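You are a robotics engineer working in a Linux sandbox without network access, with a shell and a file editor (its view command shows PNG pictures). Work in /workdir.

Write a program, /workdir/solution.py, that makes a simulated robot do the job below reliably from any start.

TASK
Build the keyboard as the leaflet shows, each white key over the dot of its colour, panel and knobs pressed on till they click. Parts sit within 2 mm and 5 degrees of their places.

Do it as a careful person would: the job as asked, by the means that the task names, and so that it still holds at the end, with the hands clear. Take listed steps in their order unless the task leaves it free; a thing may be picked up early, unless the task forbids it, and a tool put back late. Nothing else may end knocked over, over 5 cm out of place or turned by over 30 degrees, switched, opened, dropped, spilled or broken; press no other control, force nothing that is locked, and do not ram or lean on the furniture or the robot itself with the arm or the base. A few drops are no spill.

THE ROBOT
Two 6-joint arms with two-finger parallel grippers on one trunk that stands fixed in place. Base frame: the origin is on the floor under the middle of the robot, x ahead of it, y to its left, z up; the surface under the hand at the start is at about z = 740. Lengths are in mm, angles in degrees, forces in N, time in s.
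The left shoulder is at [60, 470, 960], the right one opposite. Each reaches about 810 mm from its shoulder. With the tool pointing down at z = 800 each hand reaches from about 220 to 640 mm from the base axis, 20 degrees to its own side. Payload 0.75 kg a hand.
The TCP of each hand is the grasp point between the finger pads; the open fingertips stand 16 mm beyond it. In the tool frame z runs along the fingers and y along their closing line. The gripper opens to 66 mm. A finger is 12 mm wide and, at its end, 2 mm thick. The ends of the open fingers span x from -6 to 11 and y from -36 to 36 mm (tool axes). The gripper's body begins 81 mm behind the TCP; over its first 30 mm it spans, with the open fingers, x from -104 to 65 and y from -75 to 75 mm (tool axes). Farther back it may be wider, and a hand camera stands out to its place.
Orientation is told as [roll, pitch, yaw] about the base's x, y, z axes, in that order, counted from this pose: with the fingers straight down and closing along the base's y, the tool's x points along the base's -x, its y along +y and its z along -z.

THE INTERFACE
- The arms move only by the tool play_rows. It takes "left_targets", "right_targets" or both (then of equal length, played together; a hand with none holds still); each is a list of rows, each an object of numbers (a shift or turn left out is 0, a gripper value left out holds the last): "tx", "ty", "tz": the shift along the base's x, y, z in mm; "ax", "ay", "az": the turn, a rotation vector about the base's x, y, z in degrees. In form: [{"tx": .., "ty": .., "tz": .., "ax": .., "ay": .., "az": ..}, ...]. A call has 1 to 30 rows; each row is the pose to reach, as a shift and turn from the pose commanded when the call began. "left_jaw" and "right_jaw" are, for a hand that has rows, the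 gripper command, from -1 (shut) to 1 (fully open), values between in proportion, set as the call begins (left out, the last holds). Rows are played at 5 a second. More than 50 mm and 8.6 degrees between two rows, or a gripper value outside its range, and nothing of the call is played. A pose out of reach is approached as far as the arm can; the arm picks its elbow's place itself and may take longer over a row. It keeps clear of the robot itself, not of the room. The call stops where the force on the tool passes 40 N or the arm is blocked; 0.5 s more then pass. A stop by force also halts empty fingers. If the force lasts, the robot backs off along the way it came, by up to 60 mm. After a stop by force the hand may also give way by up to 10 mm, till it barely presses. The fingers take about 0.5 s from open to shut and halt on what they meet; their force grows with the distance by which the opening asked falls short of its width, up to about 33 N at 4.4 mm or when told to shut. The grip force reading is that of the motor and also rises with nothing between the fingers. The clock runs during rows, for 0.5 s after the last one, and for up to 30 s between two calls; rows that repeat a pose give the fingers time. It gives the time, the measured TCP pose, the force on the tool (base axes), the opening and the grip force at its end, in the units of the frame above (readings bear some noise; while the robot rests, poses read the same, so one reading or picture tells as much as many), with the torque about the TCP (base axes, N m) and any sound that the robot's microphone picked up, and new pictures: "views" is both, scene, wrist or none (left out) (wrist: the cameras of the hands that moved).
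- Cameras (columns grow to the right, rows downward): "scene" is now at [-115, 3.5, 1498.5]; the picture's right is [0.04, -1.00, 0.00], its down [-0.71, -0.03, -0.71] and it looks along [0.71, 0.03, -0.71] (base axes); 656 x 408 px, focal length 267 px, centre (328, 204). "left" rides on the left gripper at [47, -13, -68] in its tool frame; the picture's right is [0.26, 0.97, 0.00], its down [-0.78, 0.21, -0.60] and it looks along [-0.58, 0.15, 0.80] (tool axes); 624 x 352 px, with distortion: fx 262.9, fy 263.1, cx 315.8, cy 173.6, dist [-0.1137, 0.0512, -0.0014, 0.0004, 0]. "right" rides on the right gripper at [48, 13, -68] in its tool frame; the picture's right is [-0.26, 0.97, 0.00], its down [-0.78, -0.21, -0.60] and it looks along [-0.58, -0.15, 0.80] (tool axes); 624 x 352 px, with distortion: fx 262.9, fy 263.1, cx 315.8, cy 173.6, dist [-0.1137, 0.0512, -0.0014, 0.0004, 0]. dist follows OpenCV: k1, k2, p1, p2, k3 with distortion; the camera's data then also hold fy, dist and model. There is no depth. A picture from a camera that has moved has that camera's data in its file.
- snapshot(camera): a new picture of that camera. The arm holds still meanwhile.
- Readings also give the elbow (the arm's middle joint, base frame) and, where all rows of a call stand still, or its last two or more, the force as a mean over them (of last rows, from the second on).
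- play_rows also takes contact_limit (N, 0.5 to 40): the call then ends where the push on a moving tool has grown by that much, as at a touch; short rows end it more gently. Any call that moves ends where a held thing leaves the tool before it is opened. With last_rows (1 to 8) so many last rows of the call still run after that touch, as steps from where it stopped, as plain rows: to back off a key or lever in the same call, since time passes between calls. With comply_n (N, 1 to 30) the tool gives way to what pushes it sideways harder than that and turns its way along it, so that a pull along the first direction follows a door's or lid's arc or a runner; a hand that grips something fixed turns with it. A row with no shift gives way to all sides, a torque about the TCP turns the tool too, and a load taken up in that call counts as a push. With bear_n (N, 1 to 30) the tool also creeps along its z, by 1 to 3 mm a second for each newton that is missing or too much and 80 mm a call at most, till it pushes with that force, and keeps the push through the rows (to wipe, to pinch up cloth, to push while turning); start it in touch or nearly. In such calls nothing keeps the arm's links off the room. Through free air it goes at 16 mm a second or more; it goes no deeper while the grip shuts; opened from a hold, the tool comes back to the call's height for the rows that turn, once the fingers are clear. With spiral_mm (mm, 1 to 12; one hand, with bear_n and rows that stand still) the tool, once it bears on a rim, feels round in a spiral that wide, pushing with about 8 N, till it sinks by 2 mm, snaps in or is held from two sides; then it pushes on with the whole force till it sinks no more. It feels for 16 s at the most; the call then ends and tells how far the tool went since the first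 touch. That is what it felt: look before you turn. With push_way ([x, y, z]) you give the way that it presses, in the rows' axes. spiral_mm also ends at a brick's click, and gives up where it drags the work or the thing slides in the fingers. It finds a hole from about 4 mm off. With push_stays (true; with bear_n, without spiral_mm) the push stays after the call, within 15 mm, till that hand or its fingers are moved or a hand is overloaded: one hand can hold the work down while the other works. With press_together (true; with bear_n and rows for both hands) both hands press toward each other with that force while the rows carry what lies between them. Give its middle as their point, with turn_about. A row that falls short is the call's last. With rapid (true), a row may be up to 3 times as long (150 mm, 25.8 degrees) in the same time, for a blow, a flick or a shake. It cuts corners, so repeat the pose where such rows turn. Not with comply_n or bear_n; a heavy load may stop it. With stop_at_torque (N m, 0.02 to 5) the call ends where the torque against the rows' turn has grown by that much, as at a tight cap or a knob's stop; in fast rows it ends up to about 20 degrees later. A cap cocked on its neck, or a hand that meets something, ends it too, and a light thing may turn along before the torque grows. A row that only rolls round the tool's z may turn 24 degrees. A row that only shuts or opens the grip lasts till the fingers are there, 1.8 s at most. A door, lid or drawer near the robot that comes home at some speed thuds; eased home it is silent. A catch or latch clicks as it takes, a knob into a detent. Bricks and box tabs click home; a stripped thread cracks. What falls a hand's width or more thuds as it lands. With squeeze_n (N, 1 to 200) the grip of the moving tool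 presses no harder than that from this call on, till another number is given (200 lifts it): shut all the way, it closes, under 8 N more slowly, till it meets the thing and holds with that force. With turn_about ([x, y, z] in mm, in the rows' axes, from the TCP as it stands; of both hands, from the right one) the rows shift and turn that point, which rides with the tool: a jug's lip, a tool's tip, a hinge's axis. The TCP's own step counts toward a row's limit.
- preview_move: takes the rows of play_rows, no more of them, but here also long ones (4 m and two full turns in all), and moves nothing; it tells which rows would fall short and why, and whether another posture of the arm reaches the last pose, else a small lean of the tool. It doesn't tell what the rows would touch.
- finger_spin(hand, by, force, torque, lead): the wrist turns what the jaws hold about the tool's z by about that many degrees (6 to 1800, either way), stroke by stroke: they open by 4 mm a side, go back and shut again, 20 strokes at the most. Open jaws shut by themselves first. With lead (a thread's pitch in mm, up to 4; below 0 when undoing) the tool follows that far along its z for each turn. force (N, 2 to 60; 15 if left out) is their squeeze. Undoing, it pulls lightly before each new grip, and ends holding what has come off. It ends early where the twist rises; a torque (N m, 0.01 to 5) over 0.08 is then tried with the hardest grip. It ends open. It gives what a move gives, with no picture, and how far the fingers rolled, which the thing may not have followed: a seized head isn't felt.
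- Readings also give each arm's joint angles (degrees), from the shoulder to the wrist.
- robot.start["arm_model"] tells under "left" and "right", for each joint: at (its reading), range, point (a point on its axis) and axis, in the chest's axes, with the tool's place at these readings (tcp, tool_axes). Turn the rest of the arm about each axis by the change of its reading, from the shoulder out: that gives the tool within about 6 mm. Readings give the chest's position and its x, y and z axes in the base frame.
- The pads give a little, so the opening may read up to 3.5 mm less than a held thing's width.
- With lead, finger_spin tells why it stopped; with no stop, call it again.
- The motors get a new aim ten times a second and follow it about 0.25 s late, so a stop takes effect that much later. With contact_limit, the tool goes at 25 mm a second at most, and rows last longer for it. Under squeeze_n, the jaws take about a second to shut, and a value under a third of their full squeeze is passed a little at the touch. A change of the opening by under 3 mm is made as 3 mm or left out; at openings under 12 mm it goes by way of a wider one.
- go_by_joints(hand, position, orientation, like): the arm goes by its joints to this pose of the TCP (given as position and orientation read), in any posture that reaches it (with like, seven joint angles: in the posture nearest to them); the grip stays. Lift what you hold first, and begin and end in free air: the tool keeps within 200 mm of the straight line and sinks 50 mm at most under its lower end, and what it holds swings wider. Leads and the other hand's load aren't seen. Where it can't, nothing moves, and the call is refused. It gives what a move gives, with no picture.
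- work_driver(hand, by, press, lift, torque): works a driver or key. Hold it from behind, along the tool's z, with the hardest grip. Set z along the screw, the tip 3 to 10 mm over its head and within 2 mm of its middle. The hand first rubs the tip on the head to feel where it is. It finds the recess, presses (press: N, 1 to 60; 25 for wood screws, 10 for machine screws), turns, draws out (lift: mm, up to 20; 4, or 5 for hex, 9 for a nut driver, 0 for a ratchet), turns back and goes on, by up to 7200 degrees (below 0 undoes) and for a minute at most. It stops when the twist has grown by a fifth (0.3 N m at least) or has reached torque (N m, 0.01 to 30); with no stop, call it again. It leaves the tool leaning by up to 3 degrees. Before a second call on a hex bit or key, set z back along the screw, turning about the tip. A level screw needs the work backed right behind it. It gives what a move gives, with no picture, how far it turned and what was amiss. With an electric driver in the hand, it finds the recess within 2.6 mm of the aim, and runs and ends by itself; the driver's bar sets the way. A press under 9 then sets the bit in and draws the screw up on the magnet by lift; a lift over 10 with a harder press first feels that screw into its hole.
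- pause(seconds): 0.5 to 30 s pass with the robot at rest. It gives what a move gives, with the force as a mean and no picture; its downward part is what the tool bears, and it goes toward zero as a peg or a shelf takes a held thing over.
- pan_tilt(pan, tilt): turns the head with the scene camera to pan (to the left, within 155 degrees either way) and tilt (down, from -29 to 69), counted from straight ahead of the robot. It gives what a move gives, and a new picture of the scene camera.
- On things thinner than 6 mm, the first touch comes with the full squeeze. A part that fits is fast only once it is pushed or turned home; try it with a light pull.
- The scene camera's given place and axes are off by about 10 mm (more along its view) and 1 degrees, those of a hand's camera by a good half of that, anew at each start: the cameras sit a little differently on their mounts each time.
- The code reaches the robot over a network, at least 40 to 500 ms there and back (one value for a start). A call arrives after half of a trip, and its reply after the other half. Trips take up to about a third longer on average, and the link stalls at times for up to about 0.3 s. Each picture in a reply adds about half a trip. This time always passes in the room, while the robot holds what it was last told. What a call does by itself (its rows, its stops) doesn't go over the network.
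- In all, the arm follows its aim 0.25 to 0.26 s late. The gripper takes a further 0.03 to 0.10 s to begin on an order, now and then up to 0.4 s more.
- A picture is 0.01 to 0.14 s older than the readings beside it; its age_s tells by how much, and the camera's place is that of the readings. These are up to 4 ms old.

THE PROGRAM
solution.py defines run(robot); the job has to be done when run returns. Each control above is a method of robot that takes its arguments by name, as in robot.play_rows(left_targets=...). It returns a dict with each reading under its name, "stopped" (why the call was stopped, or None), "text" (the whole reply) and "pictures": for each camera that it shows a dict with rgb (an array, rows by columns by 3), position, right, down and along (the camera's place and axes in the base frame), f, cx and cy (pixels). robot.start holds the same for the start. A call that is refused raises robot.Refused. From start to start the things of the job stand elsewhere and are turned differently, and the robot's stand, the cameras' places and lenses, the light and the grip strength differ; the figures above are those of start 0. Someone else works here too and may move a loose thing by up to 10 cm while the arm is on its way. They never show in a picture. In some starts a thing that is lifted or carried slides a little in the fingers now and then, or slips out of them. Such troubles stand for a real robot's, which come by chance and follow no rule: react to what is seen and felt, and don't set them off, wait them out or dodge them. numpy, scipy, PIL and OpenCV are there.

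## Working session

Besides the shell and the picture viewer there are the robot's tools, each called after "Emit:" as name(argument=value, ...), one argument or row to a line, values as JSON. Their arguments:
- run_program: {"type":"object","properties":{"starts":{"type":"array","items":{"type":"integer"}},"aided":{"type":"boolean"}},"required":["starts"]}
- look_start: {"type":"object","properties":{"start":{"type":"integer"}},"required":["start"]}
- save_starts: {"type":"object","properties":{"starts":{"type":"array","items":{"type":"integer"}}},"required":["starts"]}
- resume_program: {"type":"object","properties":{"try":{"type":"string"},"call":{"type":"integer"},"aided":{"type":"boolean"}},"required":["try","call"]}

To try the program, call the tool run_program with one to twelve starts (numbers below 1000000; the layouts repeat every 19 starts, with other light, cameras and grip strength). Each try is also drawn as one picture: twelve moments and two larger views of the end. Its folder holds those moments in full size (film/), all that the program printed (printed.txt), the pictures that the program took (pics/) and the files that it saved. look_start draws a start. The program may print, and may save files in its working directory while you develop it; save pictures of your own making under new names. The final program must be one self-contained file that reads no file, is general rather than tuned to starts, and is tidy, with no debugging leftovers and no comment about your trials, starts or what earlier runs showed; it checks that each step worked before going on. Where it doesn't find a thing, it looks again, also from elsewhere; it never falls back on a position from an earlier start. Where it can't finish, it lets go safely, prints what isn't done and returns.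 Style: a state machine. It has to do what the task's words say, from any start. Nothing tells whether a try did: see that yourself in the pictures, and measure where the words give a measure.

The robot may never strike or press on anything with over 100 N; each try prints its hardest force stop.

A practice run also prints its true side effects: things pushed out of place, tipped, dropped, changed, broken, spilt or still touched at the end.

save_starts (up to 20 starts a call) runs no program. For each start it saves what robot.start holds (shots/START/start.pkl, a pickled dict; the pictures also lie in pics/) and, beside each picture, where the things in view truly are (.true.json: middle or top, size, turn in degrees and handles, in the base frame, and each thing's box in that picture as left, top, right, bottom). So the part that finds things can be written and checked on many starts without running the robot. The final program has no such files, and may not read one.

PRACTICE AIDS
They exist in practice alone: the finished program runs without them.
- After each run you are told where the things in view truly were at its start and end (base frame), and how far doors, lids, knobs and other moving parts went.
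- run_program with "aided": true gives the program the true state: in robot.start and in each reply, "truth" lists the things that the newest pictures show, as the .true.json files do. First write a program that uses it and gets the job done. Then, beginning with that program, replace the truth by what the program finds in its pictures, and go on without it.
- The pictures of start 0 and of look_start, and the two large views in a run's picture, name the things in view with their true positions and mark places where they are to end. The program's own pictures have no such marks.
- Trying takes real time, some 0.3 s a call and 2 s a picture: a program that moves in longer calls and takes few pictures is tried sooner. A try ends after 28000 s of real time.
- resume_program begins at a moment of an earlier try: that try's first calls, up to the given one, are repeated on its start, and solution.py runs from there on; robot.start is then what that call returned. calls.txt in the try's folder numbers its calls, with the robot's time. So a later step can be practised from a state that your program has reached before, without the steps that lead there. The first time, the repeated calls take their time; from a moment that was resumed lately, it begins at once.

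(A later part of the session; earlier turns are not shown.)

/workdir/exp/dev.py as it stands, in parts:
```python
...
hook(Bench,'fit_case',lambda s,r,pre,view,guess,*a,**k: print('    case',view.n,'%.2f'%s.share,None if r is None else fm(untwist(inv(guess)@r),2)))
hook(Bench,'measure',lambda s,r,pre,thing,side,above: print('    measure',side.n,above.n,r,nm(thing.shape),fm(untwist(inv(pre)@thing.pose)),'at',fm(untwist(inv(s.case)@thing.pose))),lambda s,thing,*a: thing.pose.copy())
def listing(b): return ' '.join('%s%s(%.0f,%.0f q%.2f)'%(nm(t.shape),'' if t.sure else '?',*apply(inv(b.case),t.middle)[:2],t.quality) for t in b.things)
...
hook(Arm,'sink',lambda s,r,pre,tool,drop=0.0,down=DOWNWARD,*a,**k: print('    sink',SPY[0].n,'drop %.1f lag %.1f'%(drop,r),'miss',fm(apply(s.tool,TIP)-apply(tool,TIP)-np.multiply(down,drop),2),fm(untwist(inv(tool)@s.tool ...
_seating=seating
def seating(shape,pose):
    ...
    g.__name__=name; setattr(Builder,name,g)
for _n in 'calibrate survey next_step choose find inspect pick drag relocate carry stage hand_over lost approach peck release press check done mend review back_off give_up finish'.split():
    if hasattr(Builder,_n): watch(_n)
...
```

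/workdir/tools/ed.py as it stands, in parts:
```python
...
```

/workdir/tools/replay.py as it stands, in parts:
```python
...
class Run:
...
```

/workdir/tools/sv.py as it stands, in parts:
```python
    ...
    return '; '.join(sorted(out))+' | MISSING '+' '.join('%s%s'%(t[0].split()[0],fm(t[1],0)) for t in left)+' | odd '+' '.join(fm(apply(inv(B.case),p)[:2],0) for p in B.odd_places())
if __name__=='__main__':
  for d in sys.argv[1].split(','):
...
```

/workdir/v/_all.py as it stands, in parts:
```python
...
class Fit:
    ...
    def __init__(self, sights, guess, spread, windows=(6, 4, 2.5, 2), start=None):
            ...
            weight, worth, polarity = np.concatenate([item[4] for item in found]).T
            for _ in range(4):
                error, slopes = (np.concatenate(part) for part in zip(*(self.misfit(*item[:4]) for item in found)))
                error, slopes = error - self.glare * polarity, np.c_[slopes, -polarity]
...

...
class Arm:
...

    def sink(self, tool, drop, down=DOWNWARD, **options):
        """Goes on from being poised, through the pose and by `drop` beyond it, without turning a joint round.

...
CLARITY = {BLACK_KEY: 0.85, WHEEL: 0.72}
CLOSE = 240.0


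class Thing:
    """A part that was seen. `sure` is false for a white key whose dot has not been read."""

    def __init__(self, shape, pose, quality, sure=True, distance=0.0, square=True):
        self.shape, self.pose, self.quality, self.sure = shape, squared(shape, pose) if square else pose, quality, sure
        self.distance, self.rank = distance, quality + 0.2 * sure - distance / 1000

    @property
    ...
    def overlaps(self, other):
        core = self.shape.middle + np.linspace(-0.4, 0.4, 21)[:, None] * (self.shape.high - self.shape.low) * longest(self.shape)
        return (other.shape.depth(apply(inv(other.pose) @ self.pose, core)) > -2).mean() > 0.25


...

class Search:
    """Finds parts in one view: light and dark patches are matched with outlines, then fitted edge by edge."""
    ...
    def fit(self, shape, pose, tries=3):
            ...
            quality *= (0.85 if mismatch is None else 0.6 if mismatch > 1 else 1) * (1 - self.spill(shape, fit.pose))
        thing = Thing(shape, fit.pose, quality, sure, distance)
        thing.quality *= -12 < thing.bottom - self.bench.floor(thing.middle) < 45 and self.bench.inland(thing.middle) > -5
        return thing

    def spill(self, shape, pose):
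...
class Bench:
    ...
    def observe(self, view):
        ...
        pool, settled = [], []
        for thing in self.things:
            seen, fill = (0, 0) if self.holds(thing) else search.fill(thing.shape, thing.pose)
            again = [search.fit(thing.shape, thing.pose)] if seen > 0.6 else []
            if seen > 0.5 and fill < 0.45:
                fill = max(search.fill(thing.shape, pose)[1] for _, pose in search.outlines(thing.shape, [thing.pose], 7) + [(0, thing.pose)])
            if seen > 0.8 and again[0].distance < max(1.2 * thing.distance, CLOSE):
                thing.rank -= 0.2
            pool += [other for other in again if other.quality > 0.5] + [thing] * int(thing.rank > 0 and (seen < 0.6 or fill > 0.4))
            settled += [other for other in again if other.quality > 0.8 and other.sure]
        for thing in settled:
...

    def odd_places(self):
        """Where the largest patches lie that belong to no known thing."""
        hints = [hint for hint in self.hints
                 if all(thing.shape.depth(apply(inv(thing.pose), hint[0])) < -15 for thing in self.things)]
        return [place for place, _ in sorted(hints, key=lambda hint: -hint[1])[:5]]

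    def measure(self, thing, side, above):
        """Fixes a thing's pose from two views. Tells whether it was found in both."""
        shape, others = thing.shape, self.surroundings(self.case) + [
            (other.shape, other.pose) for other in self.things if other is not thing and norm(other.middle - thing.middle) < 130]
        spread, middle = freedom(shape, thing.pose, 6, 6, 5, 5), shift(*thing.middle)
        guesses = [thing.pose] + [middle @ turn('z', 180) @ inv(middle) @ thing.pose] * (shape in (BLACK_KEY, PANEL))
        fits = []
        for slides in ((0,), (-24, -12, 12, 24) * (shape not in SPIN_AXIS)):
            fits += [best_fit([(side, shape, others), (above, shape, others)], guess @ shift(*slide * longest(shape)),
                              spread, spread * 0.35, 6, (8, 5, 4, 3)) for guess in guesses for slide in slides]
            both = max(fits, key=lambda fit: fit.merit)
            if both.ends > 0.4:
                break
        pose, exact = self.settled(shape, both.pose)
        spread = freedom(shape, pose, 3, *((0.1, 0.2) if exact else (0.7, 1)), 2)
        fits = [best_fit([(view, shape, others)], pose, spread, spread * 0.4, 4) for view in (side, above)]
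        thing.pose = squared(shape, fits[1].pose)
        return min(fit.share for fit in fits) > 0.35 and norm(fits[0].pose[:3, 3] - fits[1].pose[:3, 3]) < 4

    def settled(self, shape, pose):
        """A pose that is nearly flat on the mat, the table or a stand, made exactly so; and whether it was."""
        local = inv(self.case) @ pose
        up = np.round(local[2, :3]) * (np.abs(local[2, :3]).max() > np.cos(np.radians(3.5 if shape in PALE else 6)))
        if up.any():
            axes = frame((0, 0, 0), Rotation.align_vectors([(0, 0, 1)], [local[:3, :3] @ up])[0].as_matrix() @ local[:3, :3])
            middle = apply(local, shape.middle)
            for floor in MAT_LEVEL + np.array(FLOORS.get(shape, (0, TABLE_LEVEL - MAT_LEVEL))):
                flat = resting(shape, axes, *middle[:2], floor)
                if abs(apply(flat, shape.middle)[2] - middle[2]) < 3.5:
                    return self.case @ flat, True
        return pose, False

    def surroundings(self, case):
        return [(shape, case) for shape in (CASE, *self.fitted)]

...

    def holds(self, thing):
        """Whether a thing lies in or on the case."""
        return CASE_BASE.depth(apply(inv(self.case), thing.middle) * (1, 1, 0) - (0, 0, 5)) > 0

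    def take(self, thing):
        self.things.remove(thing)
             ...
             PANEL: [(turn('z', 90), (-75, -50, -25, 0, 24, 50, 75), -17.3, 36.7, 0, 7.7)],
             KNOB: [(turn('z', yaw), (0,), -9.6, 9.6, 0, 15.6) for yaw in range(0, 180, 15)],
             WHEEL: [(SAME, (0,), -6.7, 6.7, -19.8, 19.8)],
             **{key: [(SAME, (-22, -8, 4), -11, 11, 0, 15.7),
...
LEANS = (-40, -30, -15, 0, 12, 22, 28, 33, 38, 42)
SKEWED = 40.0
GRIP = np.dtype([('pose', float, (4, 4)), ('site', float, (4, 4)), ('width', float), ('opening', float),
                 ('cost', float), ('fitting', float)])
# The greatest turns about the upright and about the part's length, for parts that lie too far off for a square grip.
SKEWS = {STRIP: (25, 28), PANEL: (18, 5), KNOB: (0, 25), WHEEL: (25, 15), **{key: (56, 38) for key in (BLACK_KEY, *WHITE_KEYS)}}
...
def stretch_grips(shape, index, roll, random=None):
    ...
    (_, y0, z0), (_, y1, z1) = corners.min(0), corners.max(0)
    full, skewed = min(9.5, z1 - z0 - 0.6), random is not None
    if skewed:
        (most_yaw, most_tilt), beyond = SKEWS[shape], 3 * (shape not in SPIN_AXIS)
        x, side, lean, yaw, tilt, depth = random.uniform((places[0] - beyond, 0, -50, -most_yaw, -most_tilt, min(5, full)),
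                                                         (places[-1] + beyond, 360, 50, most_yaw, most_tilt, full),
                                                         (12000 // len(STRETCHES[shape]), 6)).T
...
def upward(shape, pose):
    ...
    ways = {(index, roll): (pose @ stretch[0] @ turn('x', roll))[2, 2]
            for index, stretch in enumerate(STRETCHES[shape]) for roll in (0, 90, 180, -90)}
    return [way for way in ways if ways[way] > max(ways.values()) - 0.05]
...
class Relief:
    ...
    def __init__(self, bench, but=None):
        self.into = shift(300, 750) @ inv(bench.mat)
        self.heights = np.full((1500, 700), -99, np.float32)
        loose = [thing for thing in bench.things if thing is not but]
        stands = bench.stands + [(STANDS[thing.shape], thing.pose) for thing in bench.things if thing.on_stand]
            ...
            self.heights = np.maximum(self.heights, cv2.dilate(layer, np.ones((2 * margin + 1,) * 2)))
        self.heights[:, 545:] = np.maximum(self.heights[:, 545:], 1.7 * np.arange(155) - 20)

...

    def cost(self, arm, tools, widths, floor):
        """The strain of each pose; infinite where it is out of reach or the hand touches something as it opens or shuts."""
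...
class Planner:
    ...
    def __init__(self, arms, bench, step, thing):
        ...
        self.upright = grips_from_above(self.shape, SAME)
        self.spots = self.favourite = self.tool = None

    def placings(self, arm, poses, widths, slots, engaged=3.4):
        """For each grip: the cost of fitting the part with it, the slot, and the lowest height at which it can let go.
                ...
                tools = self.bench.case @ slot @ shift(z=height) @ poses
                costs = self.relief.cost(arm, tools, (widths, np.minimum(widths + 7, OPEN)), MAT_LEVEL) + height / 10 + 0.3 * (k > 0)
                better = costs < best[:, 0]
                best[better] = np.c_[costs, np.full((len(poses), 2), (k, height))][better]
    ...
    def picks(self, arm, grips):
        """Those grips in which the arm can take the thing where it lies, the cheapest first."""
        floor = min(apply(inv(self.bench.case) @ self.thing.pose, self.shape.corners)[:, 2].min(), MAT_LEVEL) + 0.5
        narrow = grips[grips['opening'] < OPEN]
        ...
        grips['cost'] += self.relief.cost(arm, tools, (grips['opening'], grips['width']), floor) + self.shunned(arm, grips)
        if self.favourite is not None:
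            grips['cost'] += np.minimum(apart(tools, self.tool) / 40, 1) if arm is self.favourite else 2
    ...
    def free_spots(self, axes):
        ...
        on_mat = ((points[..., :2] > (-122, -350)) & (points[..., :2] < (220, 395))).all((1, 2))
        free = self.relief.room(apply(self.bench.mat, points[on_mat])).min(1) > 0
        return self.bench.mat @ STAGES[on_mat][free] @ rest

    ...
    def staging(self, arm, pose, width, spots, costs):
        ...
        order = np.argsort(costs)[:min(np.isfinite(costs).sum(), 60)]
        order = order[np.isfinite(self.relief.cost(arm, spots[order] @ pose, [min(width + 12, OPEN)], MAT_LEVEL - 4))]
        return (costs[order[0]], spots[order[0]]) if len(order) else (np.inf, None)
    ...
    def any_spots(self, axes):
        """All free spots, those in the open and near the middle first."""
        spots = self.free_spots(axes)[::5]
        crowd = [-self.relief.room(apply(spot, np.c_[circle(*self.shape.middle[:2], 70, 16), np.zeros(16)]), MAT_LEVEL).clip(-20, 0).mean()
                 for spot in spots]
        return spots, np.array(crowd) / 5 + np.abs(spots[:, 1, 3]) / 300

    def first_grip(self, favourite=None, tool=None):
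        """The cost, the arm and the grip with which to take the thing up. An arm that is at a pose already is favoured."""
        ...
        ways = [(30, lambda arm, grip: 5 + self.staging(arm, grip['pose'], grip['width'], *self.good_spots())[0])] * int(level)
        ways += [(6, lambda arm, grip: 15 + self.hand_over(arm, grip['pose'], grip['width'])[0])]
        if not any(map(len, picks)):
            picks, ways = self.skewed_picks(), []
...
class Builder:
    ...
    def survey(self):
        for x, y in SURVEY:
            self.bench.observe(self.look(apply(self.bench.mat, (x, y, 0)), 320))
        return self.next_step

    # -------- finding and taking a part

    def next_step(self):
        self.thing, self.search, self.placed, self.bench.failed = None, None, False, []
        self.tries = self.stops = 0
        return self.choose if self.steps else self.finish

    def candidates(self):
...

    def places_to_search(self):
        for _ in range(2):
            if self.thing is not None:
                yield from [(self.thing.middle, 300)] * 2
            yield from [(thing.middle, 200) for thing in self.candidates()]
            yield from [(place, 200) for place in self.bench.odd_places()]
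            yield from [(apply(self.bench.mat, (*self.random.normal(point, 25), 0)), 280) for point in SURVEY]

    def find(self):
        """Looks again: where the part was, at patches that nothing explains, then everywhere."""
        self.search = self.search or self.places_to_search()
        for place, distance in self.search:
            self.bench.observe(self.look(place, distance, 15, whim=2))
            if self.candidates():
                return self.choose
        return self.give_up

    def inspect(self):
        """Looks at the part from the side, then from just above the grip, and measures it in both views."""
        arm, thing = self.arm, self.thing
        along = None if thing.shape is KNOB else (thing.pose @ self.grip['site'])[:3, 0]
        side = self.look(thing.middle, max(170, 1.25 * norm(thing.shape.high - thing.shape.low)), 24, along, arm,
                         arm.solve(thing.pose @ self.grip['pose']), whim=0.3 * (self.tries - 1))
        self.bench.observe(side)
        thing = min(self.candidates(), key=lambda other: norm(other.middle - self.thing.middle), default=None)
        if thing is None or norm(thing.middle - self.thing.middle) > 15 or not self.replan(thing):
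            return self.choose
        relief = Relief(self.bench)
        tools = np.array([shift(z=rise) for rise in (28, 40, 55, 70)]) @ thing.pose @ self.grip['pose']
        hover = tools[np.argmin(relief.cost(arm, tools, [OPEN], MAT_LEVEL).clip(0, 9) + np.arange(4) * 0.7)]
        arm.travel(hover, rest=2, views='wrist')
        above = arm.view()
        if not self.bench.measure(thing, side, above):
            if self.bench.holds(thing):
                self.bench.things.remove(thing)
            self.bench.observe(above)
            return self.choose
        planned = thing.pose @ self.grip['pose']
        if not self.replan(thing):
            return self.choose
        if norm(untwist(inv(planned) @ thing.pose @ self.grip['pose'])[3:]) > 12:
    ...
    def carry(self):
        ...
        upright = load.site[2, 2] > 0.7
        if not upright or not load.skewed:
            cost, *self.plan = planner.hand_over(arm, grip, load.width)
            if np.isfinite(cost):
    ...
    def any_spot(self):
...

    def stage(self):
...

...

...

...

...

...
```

```bash
cd /workdir/tools; python3 - <<'E'
from ed import *
# ---- finder bookkeeping
sub(F,'''        return (other.shape.depth(apply(inv(other.pose) @ self.pose, core)) > -2).mean() > 0.25
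''','''        level = shift(z=other.middle[2] - self.middle[2]) @ self.pose
        return (other.shape.depth(apply(inv(other.pose) @ level, core)) > -2).mean() > 0.25
''')
sub(F,'''        thing = Thing(shape, fit.pose, quality, sure, distance)
        thing.quality *= -12 < thing.bottom - self.bench.floor(thing.middle) < 45 and self.bench.inland(thing.middle) > -5
        return thing
''','''        corners, ray = apply(fit.pose, shape.corners), self.view.pose[:3, 3] - fit.pose[:3, 3]
        sunk = (self.bench.floor(corners).min() - corners[:, 2]).max()
        quality *= -50 < sunk < 12 and self.bench.inland(apply(fit.pose, shape.middle)) > -5
        return Thing(shape, shift(*ray / ray[2] * max(sunk, 0)) @ fit.pose, quality, sure, distance)
''')
cut(F,'        for thing in self.things:\n            seen, fill','            settled +=','''        for thing in self.things:
            seen, fill = (0, 0) if self.holds(thing) else search.fill(thing.shape, thing.pose)
            again = [search.fit(thing.shape, thing.pose)] if seen > 0.6 else []
            gone = seen > 0.6 and again[0].distance < max(1.1 * thing.distance, 350) and max(
                [fill] + [search.fill(thing.shape, pose)[1] for _, pose in search.outlines(thing.shape, [thing.pose], 6)]) < 0.4
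            if seen > 0.8 and again[0].distance < max(0.9 * thing.distance, CLOSE):
                thing.rank -= 0.2
            pool += [other for other in again if other.quality > 0.5] + [thing] * int(thing.rank > 0 and not gone)
''')
cut(F,'    def odd_places','    def surroundings','''    def odd_places(self):
        """Where the patches lie that belong to no known thing, the largest first."""
        return [place for place, _ in sorted(self.hints, key=lambda hint: -hint[1])
                if all(thing.shape.depth(apply(inv(thing.pose), place)) < -15 for thing in self.things)]

    def doubts(self):
        """The places that call for a closer look."""
        vague = [thing for thing in self.things if thing.distance > CLOSE and (thing.quality < 0.7 or thing.pose[2, 2] < 0.9 or not thing.sure)]
        return [thing.middle for thing in vague] + self.odd_places()[:6 * (len(self.things) - len(vague) < len(self.missing))]

    def measure(self, thing, side, above):
        """Fixes a thing's pose from two views. Tells whether it was found in both."""
        shape, others = thing.shape, self.surroundings(self.case) + [
            (other.shape, other.pose) for other in self.things if other is not thing and norm(other.middle - thing.middle) < 130]
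        sights, middle = [(side, shape, others), (above, shape, others)], shift(*thing.middle)
        guesses = [thing.pose] + [middle @ turn('z', 180) @ inv(middle) @ thing.pose] * (shape in (BLACK_KEY, PANEL))
        more = [guess @ shift(*slide * longest(shape)) for guess in guesses for slide in (-24, -12, 12, 24) if shape not in SPIN_AXIS]
        if shape is KNOB:
            more = [middle @ axes @ shift(*-shape.middle) for axes in KNOB_AXES]
        fits = []
        for batch in (guesses, more):
            for guess in batch:
                spread = freedom(shape, guess, 6, 6, *((12, 12) if shape is KNOB else (5, 5)))
                fits.append(best_fit(sights, guess, spread, spread * 0.35, 2 if len(batch) > 8 else 6, (8, 5, 4, 3)))
            both = max(fits, key=lambda fit: fit.merit * (1 if shape is not KNOB or capped((side, above), fit.pose) else 0.6))
            if both.ends > 0.4 and (shape is not KNOB or both.pose[2, 2] > 0.98 and both.share > 0.65):
                break
        pose, exact = self.settled(shape, both.pose, 3.5 if shape in PALE else 10 if shape is KNOB else 6)
        spread = freedom(shape, pose, 3, *((0.1, 0.2) if exact else (0.7, 1)), 2)
        fits = [best_fit([sight], pose, spread, spread * 0.4, 4) for sight in sights]
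        self.shares = [fit.share for fit in fits]
        if min(fit.share for fit in fits) < (0.5 if shape is KNOB else 0.35):
            return False
        thing.pose = squared(shape, fits[1].pose)
        return norm(fits[0].pose[:3, 3] - fits[1].pose[:3, 3]) < 4 and (shape is not KNOB or capped((side, above), pose))

    def settled(self, shape, pose, tilt):
        """A pose that is within a tilt of lying flat on the mat, the table or a stand, made exactly so; and whether it was."""
        local = inv(self.case) @ pose
        if shape is KNOB:
            local = squared(shape, local)
        up = np.round(local[2, :3]) * (np.abs(local[2, :3]).max() > np.cos(np.radians(tilt)))
        if up.any():
            axes = frame((0, 0, 0), Rotation.align_vectors([(0, 0, 1)], [local[:3, :3] @ up])[0].as_matrix() @ local[:3, :3])
            middle = apply(local, shape.middle)
            for floor in MAT_LEVEL + np.array(FLOORS.get(shape, (0, TABLE_LEVEL - MAT_LEVEL))):
                flat = resting(shape, axes, *middle[:2], floor)
                if abs(apply(flat, shape.middle)[2] - middle[2]) < 3.5:
                    return self.case @ flat, True
        return pose, False

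''')
sub(F,'''class Search:''','''def capped(views, pose):
    """Whether the views bear out which end of a knob is its cap."""
    mismatches = [mismatch for mismatch in (mark_mismatch(view, KNOB, pose) for view in views) if mismatch is not None]
    return np.prod(mismatches) < 1


class Search:''')
sub(F,'''CLOSE = 240.0
''','''CLOSE = 240.0
KNOB_AXES = [SAME, turn('y', 180)] + [turn('z', yaw) @ turn('y', tilt) for tilt in (30, 60, 90, 120) for yaw in range(0, 360, 30)]
''')
# ---- planning
sub(P,"""KNOB: [(turn('z', yaw), (0,), -9.6, 9.6, 0, 15.6) for yaw in range(0, 180, 15)],""","""KNOB: [(turn('z', yaw), (0,), -9.6, 9.6, 0, 15.6) for yaw in range(0, 180, 15)]
             + [(turn('x', 90) @ turn('z', 90) @ turn('x', 180), (7.8,), -9.6, 9.6, -9.6, 9.6)],""")
sub(P,"full, skewed = min(9.5, z1 - z0 - 0.6), random is not None","full, skewed = 15.5 if shape is KNOB and z0 == -z1 else min(9.5, z1 - z0 - 0.6), random is not None")
sub(P,"(places[0] - beyond, 0, -50, -most_yaw, -most_tilt, min(5, full)),","(places[0] - beyond, 0, -60, -most_yaw, -most_tilt, max(full - 5.5, 4)),")
sub(P,"(places[-1] + beyond, 360, 50,","(places[-1] + beyond, 360, 60,")
sub(P,"for index, stretch in enumerate(STRETCHES[shape]) for roll in (0, 90, 180, -90)}","for index, stretch in enumerate(STRETCHES[shape]) for roll in range(0, 360, 180 if shape is KNOB else 90)}")
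sub(P,'''        self.heights = np.full((1500, 700), -99, np.float32)
''','''        self.heights = np.full((1500, 700), TABLE_LEVEL, np.float32)
        fill_hull(self.heights, MAT.corners[:, :2] + 2 * np.sign(MAT.corners[:, :2]) + (300, 750), MAT_LEVEL)
''')
sub(P,"self.heights[:, 545:] = np.maximum(self.heights[:, 545:], 1.7 * np.arange(155) - 20)","self.heights[540:1000, 565:] = np.maximum(self.heights[540:1000, 565:], 1.7 * np.arange(135))")
sub(P,"def cost(self, arm, tools, widths, floor):","def cost(self, arm, tools, widths, floor=-99.0):")
sub(P,"(widths, np.minimum(widths + 7, OPEN)), MAT_LEVEL)","(widths, np.minimum(widths + 7, OPEN)))")
cut(P,"        floor = min(apply(inv(self.bench.case)","        if self.favourite is not None","""        narrow, shallow = grips[grips['opening'] < OPEN], grips[(grips['cost'] < SKEWED) & np.isinf(grips['fitting']) & (self.shape is not STRIP)]
        narrow['opening'] -= 5
        narrow['cost'] += 0.7
        shallow['pose'][:, :3, 3] += 3 * shallow['site'][:, :3, 2]
        shallow['cost'] += 1.5
        grips = np.concatenate([grips, narrow, shallow])
        tools = self.thing.pose @ grips['pose']
        grips['cost'] += self.relief.cost(arm, shift(z=0.3) @ tools, (grips['opening'], grips['width'])) + self.shunned(arm, grips)
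""")
sub(P,'''        free = self.relief.room(apply(self.bench.mat, points[on_mat])).min(1) > 0
''','''        points = apply(self.bench.mat, points[on_mat])
        free = self.relief.room(points).min(1) > -1
        for place in self.bench.odd_places():
            free &= norm(points[..., :2] - place[:2]).min(1) > 30
''')
sub(P,'''self.relief.cost(
                        arm, spots @ grip['pose'], [grip['opening'] + 6], MAT_LEVEL))''','''self.relief.cost(arm, spots @ grip['pose'], [grip['opening'] + 6]))''')
sub(P,"self.relief.cost(arm, spots[order] @ pose, [min(width + 12, OPEN)], MAT_LEVEL - 4)","self.relief.cost(arm, shift(z=4) @ spots[order] @ pose, [min(width + 12, OPEN)])")
sub(P,'''    def first_grip(self''','''    def spots_as_held(self, site, tip=0):
        """Free spots for the part with the side up by which it is held, or tipped from that about the pinch."""
        return self.any_spots(turn('y', -tip) @ inv(frame((0, 0, 0), site[:3, :3])))

    def first_grip(self''')
sub(P,'''        ways += [(6, lambda arm, grip: 15 + self.hand_over(arm, grip['pose'], grip['width'])[0])]
''','''        if self.shape is not KNOB:
            ways += [(6, lambda arm, grip: 15 + self.hand_over(arm, grip['pose'], grip['width'])[0])]
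        elif not level:
            ways += [(30, lambda arm, grip: 10 + self.staging(arm, grip['pose'], grip['width'], *self.spots_as_held(grip['site'], RIGHTING))[0])]
''')
sub(P,'''        spots = self.free_spots(axes)[::5]
        crowd = [-self.relief.room(apply(spot, np.c_[circle(*self.shape.middle[:2], 70, 16), np.zeros(16)]), MAT_LEVEL).clip(-20, 0).mean()
                 for spot in spots]
        return spots, np.array(crowd) / 5 + np.abs(spots[:, 1, 3]) / 300
''','''        key = tuple(np.round(axes, 2).flat)
        if key not in self.spare:
            spots = self.free_spots(axes)[::5]
            around = (spots[:, :3, :3] @ self.shape.middle + spots[:, :3, 3])[:, None] + np.c_[circle(0, 0, 70, 16), np.zeros(16)]
            self.spare[key] = spots, np.abs(spots[:, 1, 3]) / 300 - self.relief.room(around).clip(-20, 0).mean(1) / 5
        return self.spare[key]
''')
sub(P,"        self.spots = self.favourite = self.tool = None\n","        self.spots = self.favourite = self.tool = None\n        self.spare = {}\n")
sub(P,"SKEWED = 40.0\n","SKEWED = 40.0\n# A fallen knob is set down tipped by this much toward upright, and drops the rest of the way.\nRIGHTING = 72\n")
# ---- arm
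cut(A,"        for _ in range(4):\n            self.follow([*lead","    def sink",'''        trim, before = self.trim, np.inf
        for _ in range(4):
            self.follow([*lead, *[q - 2 * step] * 3], [q - 1.5 * step, q - step], way, 2, 0.8, **options)
            lead, beyond = (), self.joints - q
            foreseen = self.tool_at(q + np.where(beyond * way > 0, beyond, 0.2 * (beyond + step)))
            if norm(apply(foreseen, TIP) - apply(tool, TIP)) < 0.9:
                break
            short = (apply(self.tool_at(self.meant), TIP) - apply(self.tool, TIP)) @ down
            if short > max(5, 0.7 * before):
                self.trim = trim
                raise Blocked('something is in the way')
            before = short

''')
# ---- builder
sub(B,'''            self.bench.observe(self.look(apply(self.bench.mat, (x, y, 0)), 320))
        return self.next_step
''','''            self.bench.observe(self.look(apply(self.bench.mat, (x, y, 0)), 320))
        visited = [self.arm.tool[:3, 3]]
        while len(visited) < 14:
            places = [place for place in self.bench.doubts() if all(norm(place - old) > 45 for old in visited)]
            if not places:
                break
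            visited.append(min(places, key=lambda place: norm(place - visited[-1])))
            self.bench.observe(self.look(visited[-1], 185, 15))
        return self.next_step
''')
sub(B,"for place in self.bench.odd_places()]","for place in self.bench.odd_places()[:6]]")
sub(B,'''        along = None if thing.shape is KNOB else (thing.pose @ self.grip['site'])[:3, 0]
        side = self.look(thing.middle, max(170, 1.25 * norm(thing.shape.high - thing.shape.low)), 24, along, arm,
''','''        along, slant = (thing.pose @ self.grip['site'])[:3, 0], 24
        if thing.shape is KNOB:
            along, slant = (None, 24) if abs(thing.pose[2, 2]) > 0.8 else (thing.pose[:3, 0], 36)
        side = self.look(thing.middle, max(170, 1.25 * norm(thing.shape.high - thing.shape.low)), slant, along, arm,
''')
sub(B,"relief.cost(arm, tools, [OPEN], MAT_LEVEL).clip","relief.cost(arm, tools, [OPEN]).clip")
sub(B,"relief.cost(arm, shift(z=1) @ tools, [0], MAT_LEVEL)","relief.cost(arm, shift(z=1) @ tools, [0])")
sub(B,"        if not upright or not load.skewed:\n","        if load.shape is not KNOB and not (upright and load.skewed):\n")
sub(B,'''        spot = planner.staging(arm, inv(load.held), load.width, *planner.any_spots(inv(frame((0, 0, 0), load.site[:3, :3]))))[1]
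        return load.origin if spot is None else spot
''','''        for tip in [RIGHTING] * int(load.shape is KNOB and load.site[2, 2] < 0.7) + [0]:
            spot = planner.staging(arm, inv(load.held), load.width, *planner.spots_as_held(load.site, tip))[1]
            if spot is not None:
                return spot
        return load.origin
''')
cut(B,"        above = shift(z=4) @ self.plan @ inv(load.held)","    def let_go",'''        above = shift(z=26) @ self.plan @ inv(load.held)
        arm.poise(above, lead=arm.route(shift(z=10) @ above))
        lag = arm.sink(above, 26) if arm.holding else 0
        if not arm.holding:
            return self.lost
        if lag > 9 and self.tries < 16:
            self.tries += 2
            self.bench.hints.append((apply(self.plan, load.shape.middle), 100))
            arm.line(above, learn=0)
            return self.carry
        self.let_go(arm, 12)
        self.thing = Thing(load.shape, self.bench.settled(load.shape, self.plan, 25)[0], 0.75, load.sure, 200)
        self.bench.things.append(self.thing)
        arm.line(shift(z=30) @ arm.tool, learn=0)
        return self.choose

''')
cut(B,"        lag = arm.sink(goal, step.entry - probe, views='wrist')","    def release",'''        lag = arm.sink(goal, step.entry - probe, views='wrist')
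        self.pecks += 1
        for depth in (probe, release):
            if not arm.holding:
                return self.lost
            self.sight()
            aside, rise = seating(step.shape, inv(self.case @ self.slot) @ arm.tool @ load.held)
            if not self.clicked and (lag > 2.5 or rise > (depth + step.meet) / 2 + 0.3 or aside > 2.5):
                break
            rest = 0 if self.clicked or depth == release else max(min(rise, probe + lag) - release, 0)
            if rest > 0.5:
                arm.deepen(rest, views='wrist' if rest > 3 else 'none')
            if rest <= 3:
                return self.release
        arm.line(shift(z=step.entry - min(rise, probe + lag) + 10) @ arm.tool, 6.0, learn=0)
        return self.peck

''')
sub(D,"lambda s,r,pre,thing,side,above: print('    measure',side.n,above.n,r,","lambda s,r,pre,thing,side,above: print('    measure',side.n,above.n,r,fm(s.shares,2),")
E
python3 - <<'E'
from lib import *
print(STRETCHES[KNOB][-1][0])
E
grep -n "MAT_LEVEL" ../src/7*.py ../src/8*.py | cut -c1-170
```

```text
[[ 0.  1.  0.  0.]
 [ 0. -0.  1.  0.]
 [ 1. -0. -0.  0.]
 [ 0.  0.  0.  1.]]
../src/70_planning.py:151:        fill_hull(self.heights, MAT.corners[:, :2] + 2 * np.sign(MAT.corners[:, :2]) + (300, 750), MAT_LEVEL)
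../src/70_planning.py:180:STAGES = np.array([shift(x, y, MAT_LEVEL) @ turn('z', yaw) for x in range(-90, 190, 22)
```

```bash
cd /workdir/tools; python3 - <<'E'
from ed import *
sub(P,"turn('x', 90) @ turn('z', 90) @ turn('x', 180)","turn('y', -90) @ turn('x', -90)")
sub(P,"self.heights[540:1000, 565:] = np.maximum(self.heights[540:1000, 565:]","self.heights[490:1010, 565:] = np.maximum(self.heights[490:1010, 565:]")
open('src/75_fallen.py','w').write('''
# ---------------------------------------------------------------- parts that have fallen into the case

WAYS = 12


def stray_edges(view, known):
    """For each of some directions, a map of the edges that the known shapes don't account for."""
    level = cv2.GaussianBlur(np.log(view.rgb.clip(0) + 15), (0, 0), 0.8)
    dx, dy = (cv2.Sobel(level, cv2.CV_32F, *order) / 8 for order in ((1, 0), (0, 1)))
    maps = np.array([norm(dy * np.cos(angle) - dx * np.sin(angle)) for angle in np.arange(WAYS, dtype=np.float32) * np.pi / WAYS])
    maps = np.clip((maps - 1.5 * np.roll(maps, WAYS // 2, 0) - 0.01) / 0.04, 0, 1) * view.free
    expected = np.zeros(maps.shape, np.uint8)
    for shape, pose in known:
        points, tangents, _ = view.visible(shape, pose, [item for item in known if item[0] is not shape])
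        for a, b in zip(*(view.project(apply(pose, points + reach * tangents)) for reach in (-2, 2))):
            for way in np.arange(-1, 2) + round(heading(b - a) * WAYS / 180):
                cv2.line(expected[way % WAYS], np.int32(a + 0.5), np.int32(b + 0.5), 1, 4)
    return np.where(expected | (view.free == 0), 0.25, maps).astype(np.float32)


class Rummage:
    """Finds a part that lies anyhow in or on the case: a swarm of resting poses is bred to match stray edges."""

    def __init__(self, bench, shape, views):
        self.bench, self.shape, self.views, self.known = bench, shape, views, bench.surroundings(bench.case)
        self.relief, self.random = Relief(bench), np.random.default_rng(0)
        self.rows = self.random.permutation(shape.samples)[:140]
        self.maps = [stray_edges(view, self.known) for view in views]

    def poses(self, states):
        """States are x, y, yaw and roll, then the rise and pitch beyond lying at rest on what is underneath."""
        x, y, yaw, roll, rise, pitch = states.T
        local = (self.rows[:50, :3] - self.shape.middle) @ Rotation.from_euler('ZX', np.c_[yaw, roll], degrees=True).inv().as_matrix()
        depths = -self.relief.room(apply(self.bench.case, local + np.c_[x, y, 0 * x][:, None]))
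        along = self.rows[:50, 0] - self.shape.middle[0]
        slopes = np.arange(-30, 31, 6) * (self.shape.high[0] > 30)
        heights = np.array([(depths + along * np.sin(np.radians(slope))).max(1) + abs(slope) / 50 for slope in slopes])
        poses = np.tile(SAME, (len(x), 1, 1))
        poses[:, :3, :3] = Rotation.from_euler('ZYX', np.c_[yaw, slopes[heights.argmin(0)] + pitch, roll], degrees=True).as_matrix()
        poses[:, :3, 3] = np.c_[x, y, heights.min(0) + rise.clip(-12, 14)]
        return self.bench.case @ poses @ shift(*-self.shape.middle)

    def scores(self, poses, maps, count):
        rows, scores = self.rows[:count].astype(np.float32), 0
        for view, evidence in zip(self.views, maps):
            into = (inv(view.pose) @ poses).astype(np.float32)
            points, tangents, first, second = (rows[:, k:k + 3] @ into[:, :3, :3].transpose(0, 2, 1) for k in (0, 3, 6, 9))
            points += into[:, None, :3, 3]
            first, second = (np.einsum('ijk,ijk->ij', normals, points) < 0 for normals in (first, second))
            weight = (first != second) + (first & second & (rows[:, 12] == 0)) * np.where((rows[:, 6:9] == rows[:, 9:12]).all(1), 1, 0.3)
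            flat = points[..., :2] / points[..., 2:]
            along = tangents[..., :2] - flat * tangents[..., 2:]
            way = np.round(np.arctan2(along[..., 1], along[..., 0]) * WAYS / np.pi).astype(int) % WAYS
            column, row = np.moveaxis(np.clip(view.f * flat + view.centre + 0.5, 0, np.subtract(view.free.shape[::-1], 1)).astype(int), -1, 0)
            scores += (weight * norm(along) * (evidence[way, row, column] - 0.25)).sum(1)
        return scores

    def find(self):
        """The best fit."""
        random, rolls = self.random, (0, 0, 90, -90, 180, *TIPPED.get(self.shape, ()))
        states = random.uniform((-55, -140, 0, 0, 0, 0), (185, 185, 360, 0, 0, 0), (40000, 6))
        states[:, 3] = random.choice(rolls, len(states))
        for blur in (3, 3, 2.5, 2, 2, 1.5, 1, 1):
            maps = [np.array([cv2.GaussianBlur(cv2.dilate(layer, np.ones((2 * int(blur) - 1,) * 2)), (0, 0), blur) for layer in evidence])
                    for evidence in self.maps]
            scores = np.concatenate([self.scores(self.poses(part), maps, 70 if blur > 2 else 140)
                                     for part in np.array_split(states, len(states) // 2000)])
            states = states[np.argsort(-scores)]
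            best = states[np.sort(np.unique(np.round(states[:, :4] / (14, 14, 30, 45)), axis=0, return_index=True)[1])[:int(50 * blur)]]
            states = best[np.arange(8000) % len(best)]
            young = states[len(best):]
            young += random.normal(size=young.shape) * (1, 1, 1.2, 3, 1.5, 1.5) * blur * random.random((len(young), 1)) * 1.5
            leap = random.random((3, len(young))) < 0.15
            young[:, :2] += (leap[0] * random.normal(size=len(young)) * 0.25 * norm(self.shape.high - self.shape.low))[:, None] * np.c_[
                np.cos(np.radians(young[:, 2])), np.sin(np.radians(young[:, 2]))]
            young[leap[1], 2] += 180
            young[leap[2], 3] = random.choice(rolls, leap[2].sum())
        sights = [(view, self.shape, self.known) for view in self.views]
        self.fits = [best_fit(sights, pose, freedom(self.shape, pose, 4, 4, 8, 5), 1, 3, (4, 3, 2, 2)) for pose in self.poses(best[:8])]
        return max(self.fits, key=lambda fit: fit.merit)

''')
E
cat > rum.py <<'E'
"""rum.py RUN shape n1,n2,n3"""
from replay import *
quiet()
def rum(d,name,ns,show_=True):
    R=Run(d); b=R.after(ns[0]); B=b.bench; sh=KNOWN[name]; views=[R.view(n) for n in ns]; t0=time.time()
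    B.things=[t for t in B.things if not B.holds(t)]
    for v in views:
        c=B.fit_case(v,B.case,[])
        if c is not None: v.pose=B.case@inv(c)@v.pose
    r=Rummage(B,sh,views); f=r.find()
    say(d,name,ns,'%.0fs'%(time.time()-t0),'share %.2f ends %.2f'%(f.share,f.ends),fm(untwist(inv(B.case)@f.pose),0),' | '.join('%.2f '%x.merit+fm(apply(inv(B.case)@x.pose,sh.middle),0) for x in r.fits[:5]))
    ims=[]
    for v,m in zip(views,r.maps):
        c=v.project(apply(B.case,(64,23,20))); crop=(c[0]-170,c[1]-120,c[0]+170,c[1]+120)
        ims.append(show(v,[(sh,f.pose)],sc=1.2,crop=crop,gamma=.7))
    l,t,rr,bb=[int(max(0,x)) for x in crop]; ims.append(cv2.resize(np.uint8(m.max(0)[t:bb,l:rr]*255),None,fx=1.2,fy=1.2))
    return ims
if __name__=='__main__':
    ims=[]
    for a in sys.argv[1:]:
        d,name,ns=a.split(':'); ims+=rum(d,name,[int(n) for n in ns.split(',')])
    montage(ims,4)
E
python3 - <<'E'
from replay import *
for d,lo,hi in (('019_start100',250,330),('019_start97',570,624)):
    R=Run(d); B=R.after(lo).bench
    for v in R.views:
        if lo<=v[0]<=hi:
            p=apply(inv(B.case),v[2][:3,3]); V=R.view(v[0]); f=V.is_free(V.project(apply(B.case,CASE.samples[:,:3]))).mean()
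            if f>.6: say(d,v[0],fm(p,0),'%.2f'%f,end='; ')
    say()
E
```

```text
019_start100 255 [  8. -87. 286.] 0.77; 019_start100 256 [  9. -85. 284.] 0.77; 019_start100 267 [ -88. -256.  270.] 0.93; 019_start100 272 [  85. -113.  268.] 0.62; 019_start100 273 [111.  17. 269.] 0.77; 019_start100 282 [ 20.  -2. 284.] 0.78; 019_start100 283 [ 36.  13. 285.] 0.79; 019_start100 294 [ -53. -207.  269.] 1.00; 019_start100 295 [ -24. -370.  270.] 0.67; 019_start100 300 [140. -44. 267.] 0.79; 
019_start97 572 [148. -58. 188.] 0.64; 019_start97 573 [ 138. -144.  169.] 0.69; 019_start97 574 [ 135. -147.  167.] 0.70; 019_start97 575 [ 109. -135.  337.] 0.85; 019_start97 576 [ 107. -134.  339.] 0.86; 019_start97 585 [-100. -241.  273.] 0.96; 019_start97 586 [-105. -343.  270.] 0.79; 019_start97 591 [142. -32. 270.] 0.63; 019_start97 601 [ 46. -72. 339.] 0.86; 019_start97 602 [ 47. -71. 338.] 0.87; 019_start97 617 [ 91. -15. 267.] 0.74; 
```

```bash
cd /workdir/tools; python3 rum.py 019_start100:purple:255,273,294 019_start97:knob:572,573,591
```

```text
019_start100 purple [255, 273, 294] 5s share 0.77 ends 0.78 [11.  7. 25. -2.  0. -0.] 5.33 [40.  7. 33.] | 5.33 [40.  7. 33.] | 1.05 [166. 249.   5.] | 5.33 [40.  7. 33.] | 5.34 [40.  7. 33.]
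019_start97 knob [572, 573, 591] 6s share 0.70 ends 0.76 [133. -54.  44.  34. 110. 115.] 2.52 [137. -47.  44.] | 2.50 [137. -47.  44.] | 3.11 [137. -47.  44.] | 2.37 [137. -47.  44.] | 1.60 [137. -47.  45.]
```

View /workdir/v/a.png

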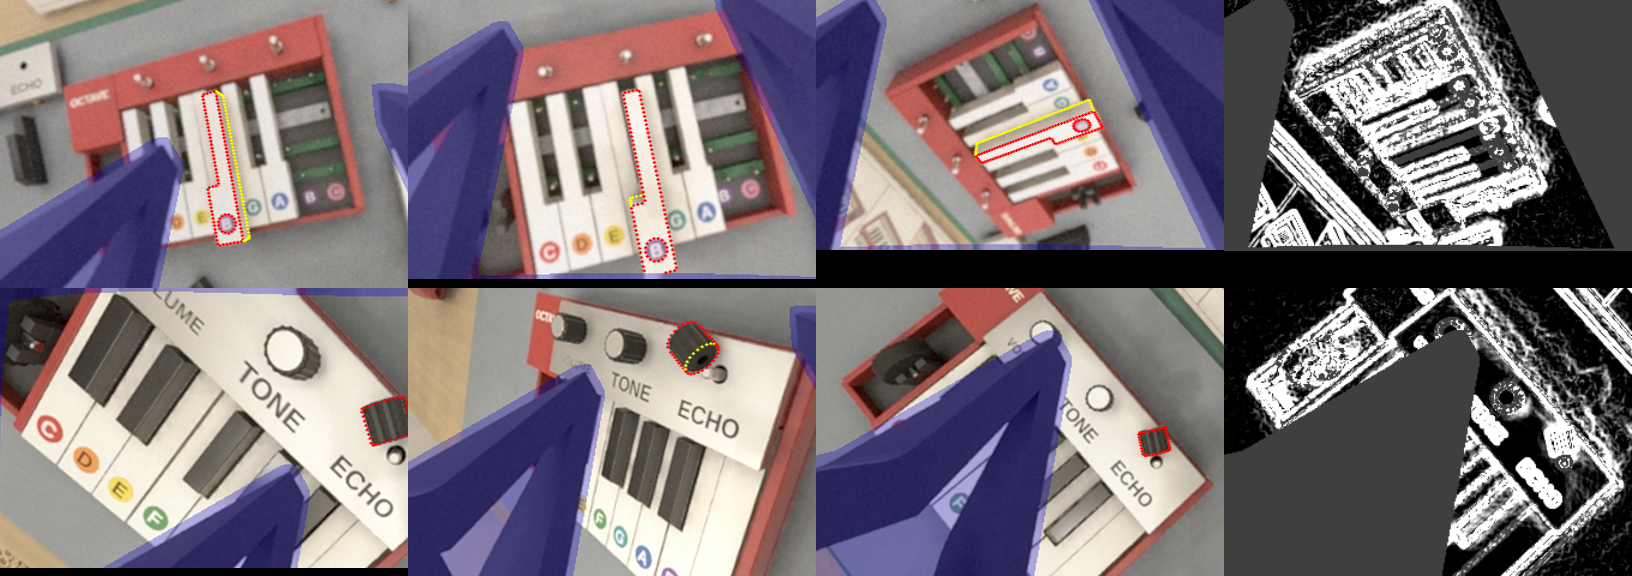

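```bash
cd /workdir/tools; cat ../exp/sub.py; python3 - <<'E'
from ed import *
R='src/75_fallen.py'
sub(R,'''    maps = np.clip((maps - 1.5 * np.roll(maps, WAYS // 2, 0) - 0.01) / 0.04, 0, 1) * view.free
''','''    crests = maps.max(0) > 0.55 * cv2.dilate(maps.max(0), np.ones((3, 3)))
    maps = np.clip((maps - 1.5 * np.roll(maps, WAYS // 2, 0) - 0.012) / 0.04, 0, 1) * crests
''')
sub(R,"""        self.bench, self.shape, self.views, self.known = bench, shape, views, bench.surroundings(bench.case)
""","""        self.bench, self.shape, self.views = bench, shape, views
        self.known = bench.surroundings(bench.case) + [(thing.shape, thing.pose) for thing in bench.things]
""")
sub(R,'''    def find(self):
        """The best fit."""
''','''    def find(self, guesses):
        """The best fit among the poses bred and the ones guessed."""
''')
sub(R,'''        states = random.uniform((-55, -140, 0, 0, 0, 0), (185, 185, 360, 0, 0, 0), (40000, 6))
        states[:, 3] = random.choice(rolls, len(states))
''','''        low, high, count = (-55, -140), (185, 185), 40000
        states = np.c_[random.uniform(low, high, (count, 2)), random.uniform(0, 360, count), random.choice(rolls, count), np.zeros((count, 2))]
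''')
sub(R,'''            young[leap[1], 2] += 180
''','''            young[:, :2] = young[:, :2].clip(low, high)
            young[leap[1], 2] += 180
''')
sub(R,'''        self.fits = [best_fit(sights, pose, freedom(self.shape, pose, 4, 4, 8, 5), 1, 3, (4, 3, 2, 2)) for pose in self.poses(best[:8])]
        return max(self.fits, key=lambda fit: fit.merit)
''','''        self.fits = [best_fit(sights, pose, freedom(self.shape, pose, 4, 4, 8, 5), 1, 3, (4, 3, 2, 2)) for pose in [*self.poses(best[:8]), *guesses]]
        return max(self.fits, key=lambda fit: fit.merit)
''')
sub(F,'''    def holds(self, thing):
        """Whether a thing lies in or on the case."""
        return CASE_BASE.depth(apply(inv(self.case), thing.middle) * (1, 1, 0) - (0, 0, 5)) > 0
''','''    def holds(self, thing, margin=0):
        """Whether a thing lies in or on the case, or within a margin of it."""
        return CASE_BASE.depth(apply(inv(self.case), thing.middle) * (1, 1, 0) - (0, 0, 5)) > -margin
''')
sub(F,"seen, fill = (0, 0) if self.holds(thing) else search.fill(thing.shape, thing.pose)","seen, fill = (0, 0) if self.holds(thing, 35 * (thing.bottom > MAT_Z + 5 or thing.pose[2, :3].__abs__().max() < 0.97)) else search.fill(thing.shape, thing.pose)")
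sub(F,"self.holds(thing, 35 * (thing.bottom > MAT_Z + 5 or thing.pose[2, :3].__abs__().max() < 0.97))","thing.fallen")
sub(F,"self.shape, self.pose, self.quality, self.sure = shape, squared(shape, pose) if square else pose, quality, sure\n","self.shape, self.pose, self.quality, self.sure = shape, squared(shape, pose) if square else pose, quality, sure\n        self.fallen = fallen\n")
sub(F,"distance=0.0, square=True):","distance=0.0, square=True, fallen=False):")
sub(F,'''`sure` is false for a white key whose dot has not been read."""''','''`sure` is false for a white key whose dot has not been read; a `fallen` one lies in or against the case."""''')
cut(F,"    def holds(self","    def take(self","")
cut(B,"    def places_to_search","    def inspect",'''    def places_to_search(self):
        """Places and distances to look from; None stands for the inside of the case."""
        for _ in range(2):
            if self.thing is not None:
                yield self.thing.middle, 300
                if CASE_BASE.depth(apply(inv(self.bench.case), self.thing.middle) * (1, 1, 0) - (0, 0, 5)) > -50:
                    yield None, None
                yield self.thing.middle, 300
            yield from [(thing.middle, 200) for thing in self.candidates()]
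            yield from [(place, 190) for place in self.bench.odd_places()[:6]]
            yield from [(apply(self.bench.mat, (*self.random.normal(point, 25), 0)), 280) for point in SURVEY]
            yield None, None
            yield from [(place, 160) for place in self.bench.odd_places()[:6]]

    def find(self):
        """Looks again: where the part was, at patches that nothing explains, then everywhere."""
        self.search = self.search or self.places_to_search()
        for place, distance in self.search:
            if place is None:
                return self.rummage
            self.bench.observe(self.look(place, distance, 15, whim=2))
            if self.candidates():
                return self.choose
        return self.give_up

    def rummage(self):
        """Looks into the case from four sides for a part that has fallen there."""
        bench, views = self.bench, []
        shape, sure = (self.step.shape, True) if self.thing is None else (self.thing.shape, self.thing.sure)
        bench.things = [thing for thing in bench.things if not thing.fallen]
        self.tries, self.placed, self.case = self.tries + 1, False, bench.case
        for x, y in ((15, -45), (110, -45), (110, 90), (15, 90)):
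            view = self.look(apply(bench.case, (x, y, 15)), 220, 20, whim=1.5)
            if self.find_case(view, []):
                view.pose = bench.case @ inv(self.case) @ view.pose
                views.append(view)
        if len(views) > 1:
            slots = self.step.slots[:2 * (shape is self.step.shape)]
            fit = Rummage(bench, shape, views).find(bench.case @ slots)
            for slot in slots:
                if fit.share > 0.4 and self.tries < 12 and seating(shape, inv(bench.case @ slot) @ fit.pose)[0] < 2 and fit.pose[2, 2] > 0.95:
                    self.slot, self.placed = slot, True
                    return self.check
            bench.things += [Thing(shape, fit.pose, fit.share, sure, fallen=True)] * int(fit.share > 0.4)
        return self.choose

''')
sub(B,'''            if self.bench.holds(thing):
                self.bench.things.remove(thing)
''','''            if thing.fallen:
                self.bench.things.remove(thing)
''')
sub(B,"self.thing = Thing(self.arm.load.shape, shift(*self.arm.tool[:2, 3], MAT_Z), 0)","self.thing = Thing(self.arm.load.shape, shift(*self.arm.tool[:2, 3], MAT_Z), 0, self.arm.load.sure)")
cut(B,"        if fit.share > 0.35 and aside < 2.5:\n            if self.presses","    # -------- ending",'''        self.search, self.thing = None, Thing(step.shape, fit.pose, fit.share, fallen=True)
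        if fit.share < 0.35 or aside > 2.5:
            return self.rummage
        if self.presses < (6 if step.forces else 1):
            return self.press
        if rise < (6 if step.forces else 2):
            return self.done
        self.placed = False
        self.bench.things.append(self.thing)
        return self.choose

''')
sub(D,"choose find inspect","choose find rummage inspect")
sub(D,"_seating=seating","hook(Rummage,'find',lambda s,r,pre,*a: print('    rummage',[v.n for v in s.views],'share %.2f'%r.share,fm(untwist(inv(s.bench.case)@r.pose),0)))\n_seating=seating")
sub('tools/rum.py','r.find()','r.find([])')
sub('tools/rum.py','B.holds(t)',"getattr(t,'fallen',0) and t.shape is not sh")
E
sed -i 's/if not getattr(t,.fallen.,0) and t.shape is not sh/if not getattr(t,"fallen",0) and (t.shape is not sh or norm(apply(inv(B.case),t.middle)[:2]-(64,23))>160)/' rum.py
python3 rum.py 019_start100:purple:255,273,294 019_start97:knob:572,573,591 019_start100:purple:267,282,300
```

```text
def setup(robot):
    k=start_key(robot); st=CALS[min(CALS,key=lambda c:abs(c-k))][0]
    want={0:('purple','pink','black key 5','panel','knob 1'),13:('strip','panel','knob'),14:('strip','panel','knob 2','knob 3'),17:('panel','knob 1','pink','black key 1'),18:('yellow','wheel','panel','knob 1')}[st]
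    b=Builder(robot)
    if want is None: return b
    _,case,arms=precal(robot); b.arms=arms; b.arm=arms[1]
    b.steps=[s for w in want for s in STEPS if w in s.name]
    def calibrate():
        for a in b.arms: a.park()
        b.bench=Bench(case); return b.survey
    Builder.calibrate=lambda self: calibrate()
    return b
_call=Spy.__getattr__
def _limited(self,name):
    if self.n>LIMIT: raise SystemError('call limit')
    return _call(self,name)
Spy.__getattr__=_limited
LIMIT=190
019_start100 purple [255, 273, 294] 5s share 0.77 ends 0.78 [11.  7. 25. -2.  0. -0.] 5.34 [40.  7. 33.] | 5.33 [40.  7. 33.] | 5.33 [40.  7. 33.] | 5.34 [40.  7. 33.] | 5.34 [40.  7. 33.]
019_start97 knob [572, 573, 591] 5s share 0.68 ends 0.78 [133. -54.  44.  28. 110. 112.] 2.44 [137. -47.  44.] | 2.45 [137. -47.  44.] | 2.48 [137. -47.  44.] | 3.15 [137. -47.  44.] | 3.13 [137. -47.  44.]
019_start100 purple [267, 282, 300] 5s share 0.80 ends 0.84 [11.  8. 25.  0. -0. -0.] 5.71 [40.  8. 33.] | 5.71 [40.  8. 33.] | 5.67 [40.  8. 33.] | 5.72 [40.  8. 33.] | 5.72 [40.  8. 33.]
```

```bash
cd /workdir/tools; python3 - <<'E'
from ed import *
sub(B,'''            if thing.fallen:
                self.bench.things.remove(thing)
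''','''            if thing.fallen:
                return self.rummage
''')
E
(python3 rum.py 019_start100:black:255,273,294,300 019_start100:knob:255,273,294,300 019_start100:wheel:255,273,294,300 019_start100:panel:255,273,294,300 | cut -c1-100) & sleep 1; python3 rum.py 019_start97:red:572,573,591,617 019_start97:black:572,573,591,617 019_start97:strip:572,573,591,617  019_start97:pink:572,573,591,617 | cut -c1-100; wait
```

```text
019_start100 black [255, 273, 294, 300] 7s share 0.67 ends 0.45 [ 93.   2.  41.   0. 180.  -0.] 1.93
019_start100 knob [255, 273, 294, 300] 6s share 0.29 ends 0.23 [ -3.   8.  24.  -8. -22.  93.] 0.56 
019_start100 wheel [255, 273, 294, 300] 7s share 0.25 ends 0.25 [  4. -67.   6.  73. -66. -59.] 0.43
019_start100 panel [255, 273, 294, 300] 7s share 0.26 ends 0.01 [ 180.  180.    6.    9. -169.  -11.
019_start97 red [572, 573, 591, 617] 8s share 0.06 ends 0.00 [166.  48. -12.  54.  73.  60.] 0.06 [1
019_start97 black [572, 573, 591, 617] 8s share 0.30 ends 0.01 [ 155.   82.   23. -126.  126.    3.]
019_start97 strip [572, 573, 591, 617] 8s share 0.22 ends 0.18 [135. 185.  -3.   2.   8. 113.] 0.56 
019_start97 pink [572, 573, 591, 617] 8s share 0.06 ends 0.00 [180. 107. -21.  59. -66. -70.] 0.06 [
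```

Emit:
save_starts(
  starts=[117,118,120,122,125,126,132,124],
)

```text
shots/117: start.pkl, pics/000_scene.true.json, pics/000_right.true.json, pics/000_left.true.json
shots/118: start.pkl, pics/000_scene.true.json, pics/000_right.true.json, pics/000_left.true.json
shots/120: start.pkl, pics/000_scene.true.json, pics/000_right.true.json, pics/000_left.true.json
shots/122: start.pkl, pics/000_scene.true.json, pics/000_right.true.json, pics/000_left.true.json
shots/125: start.pkl, pics/000_scene.true.json, pics/000_right.true.json, pics/000_left.true.json
shots/126: start.pkl, pics/000_scene.true.json, pics/000_right.true.json, pics/000_left.true.json
shots/132: start.pkl, pics/000_scene.true.json, pics/000_right.true.json, pics/000_left.true.json
shots/124: start.pkl, pics/000_scene.true.json, pics/000_right.true.json, pics/000_left.true.json
```

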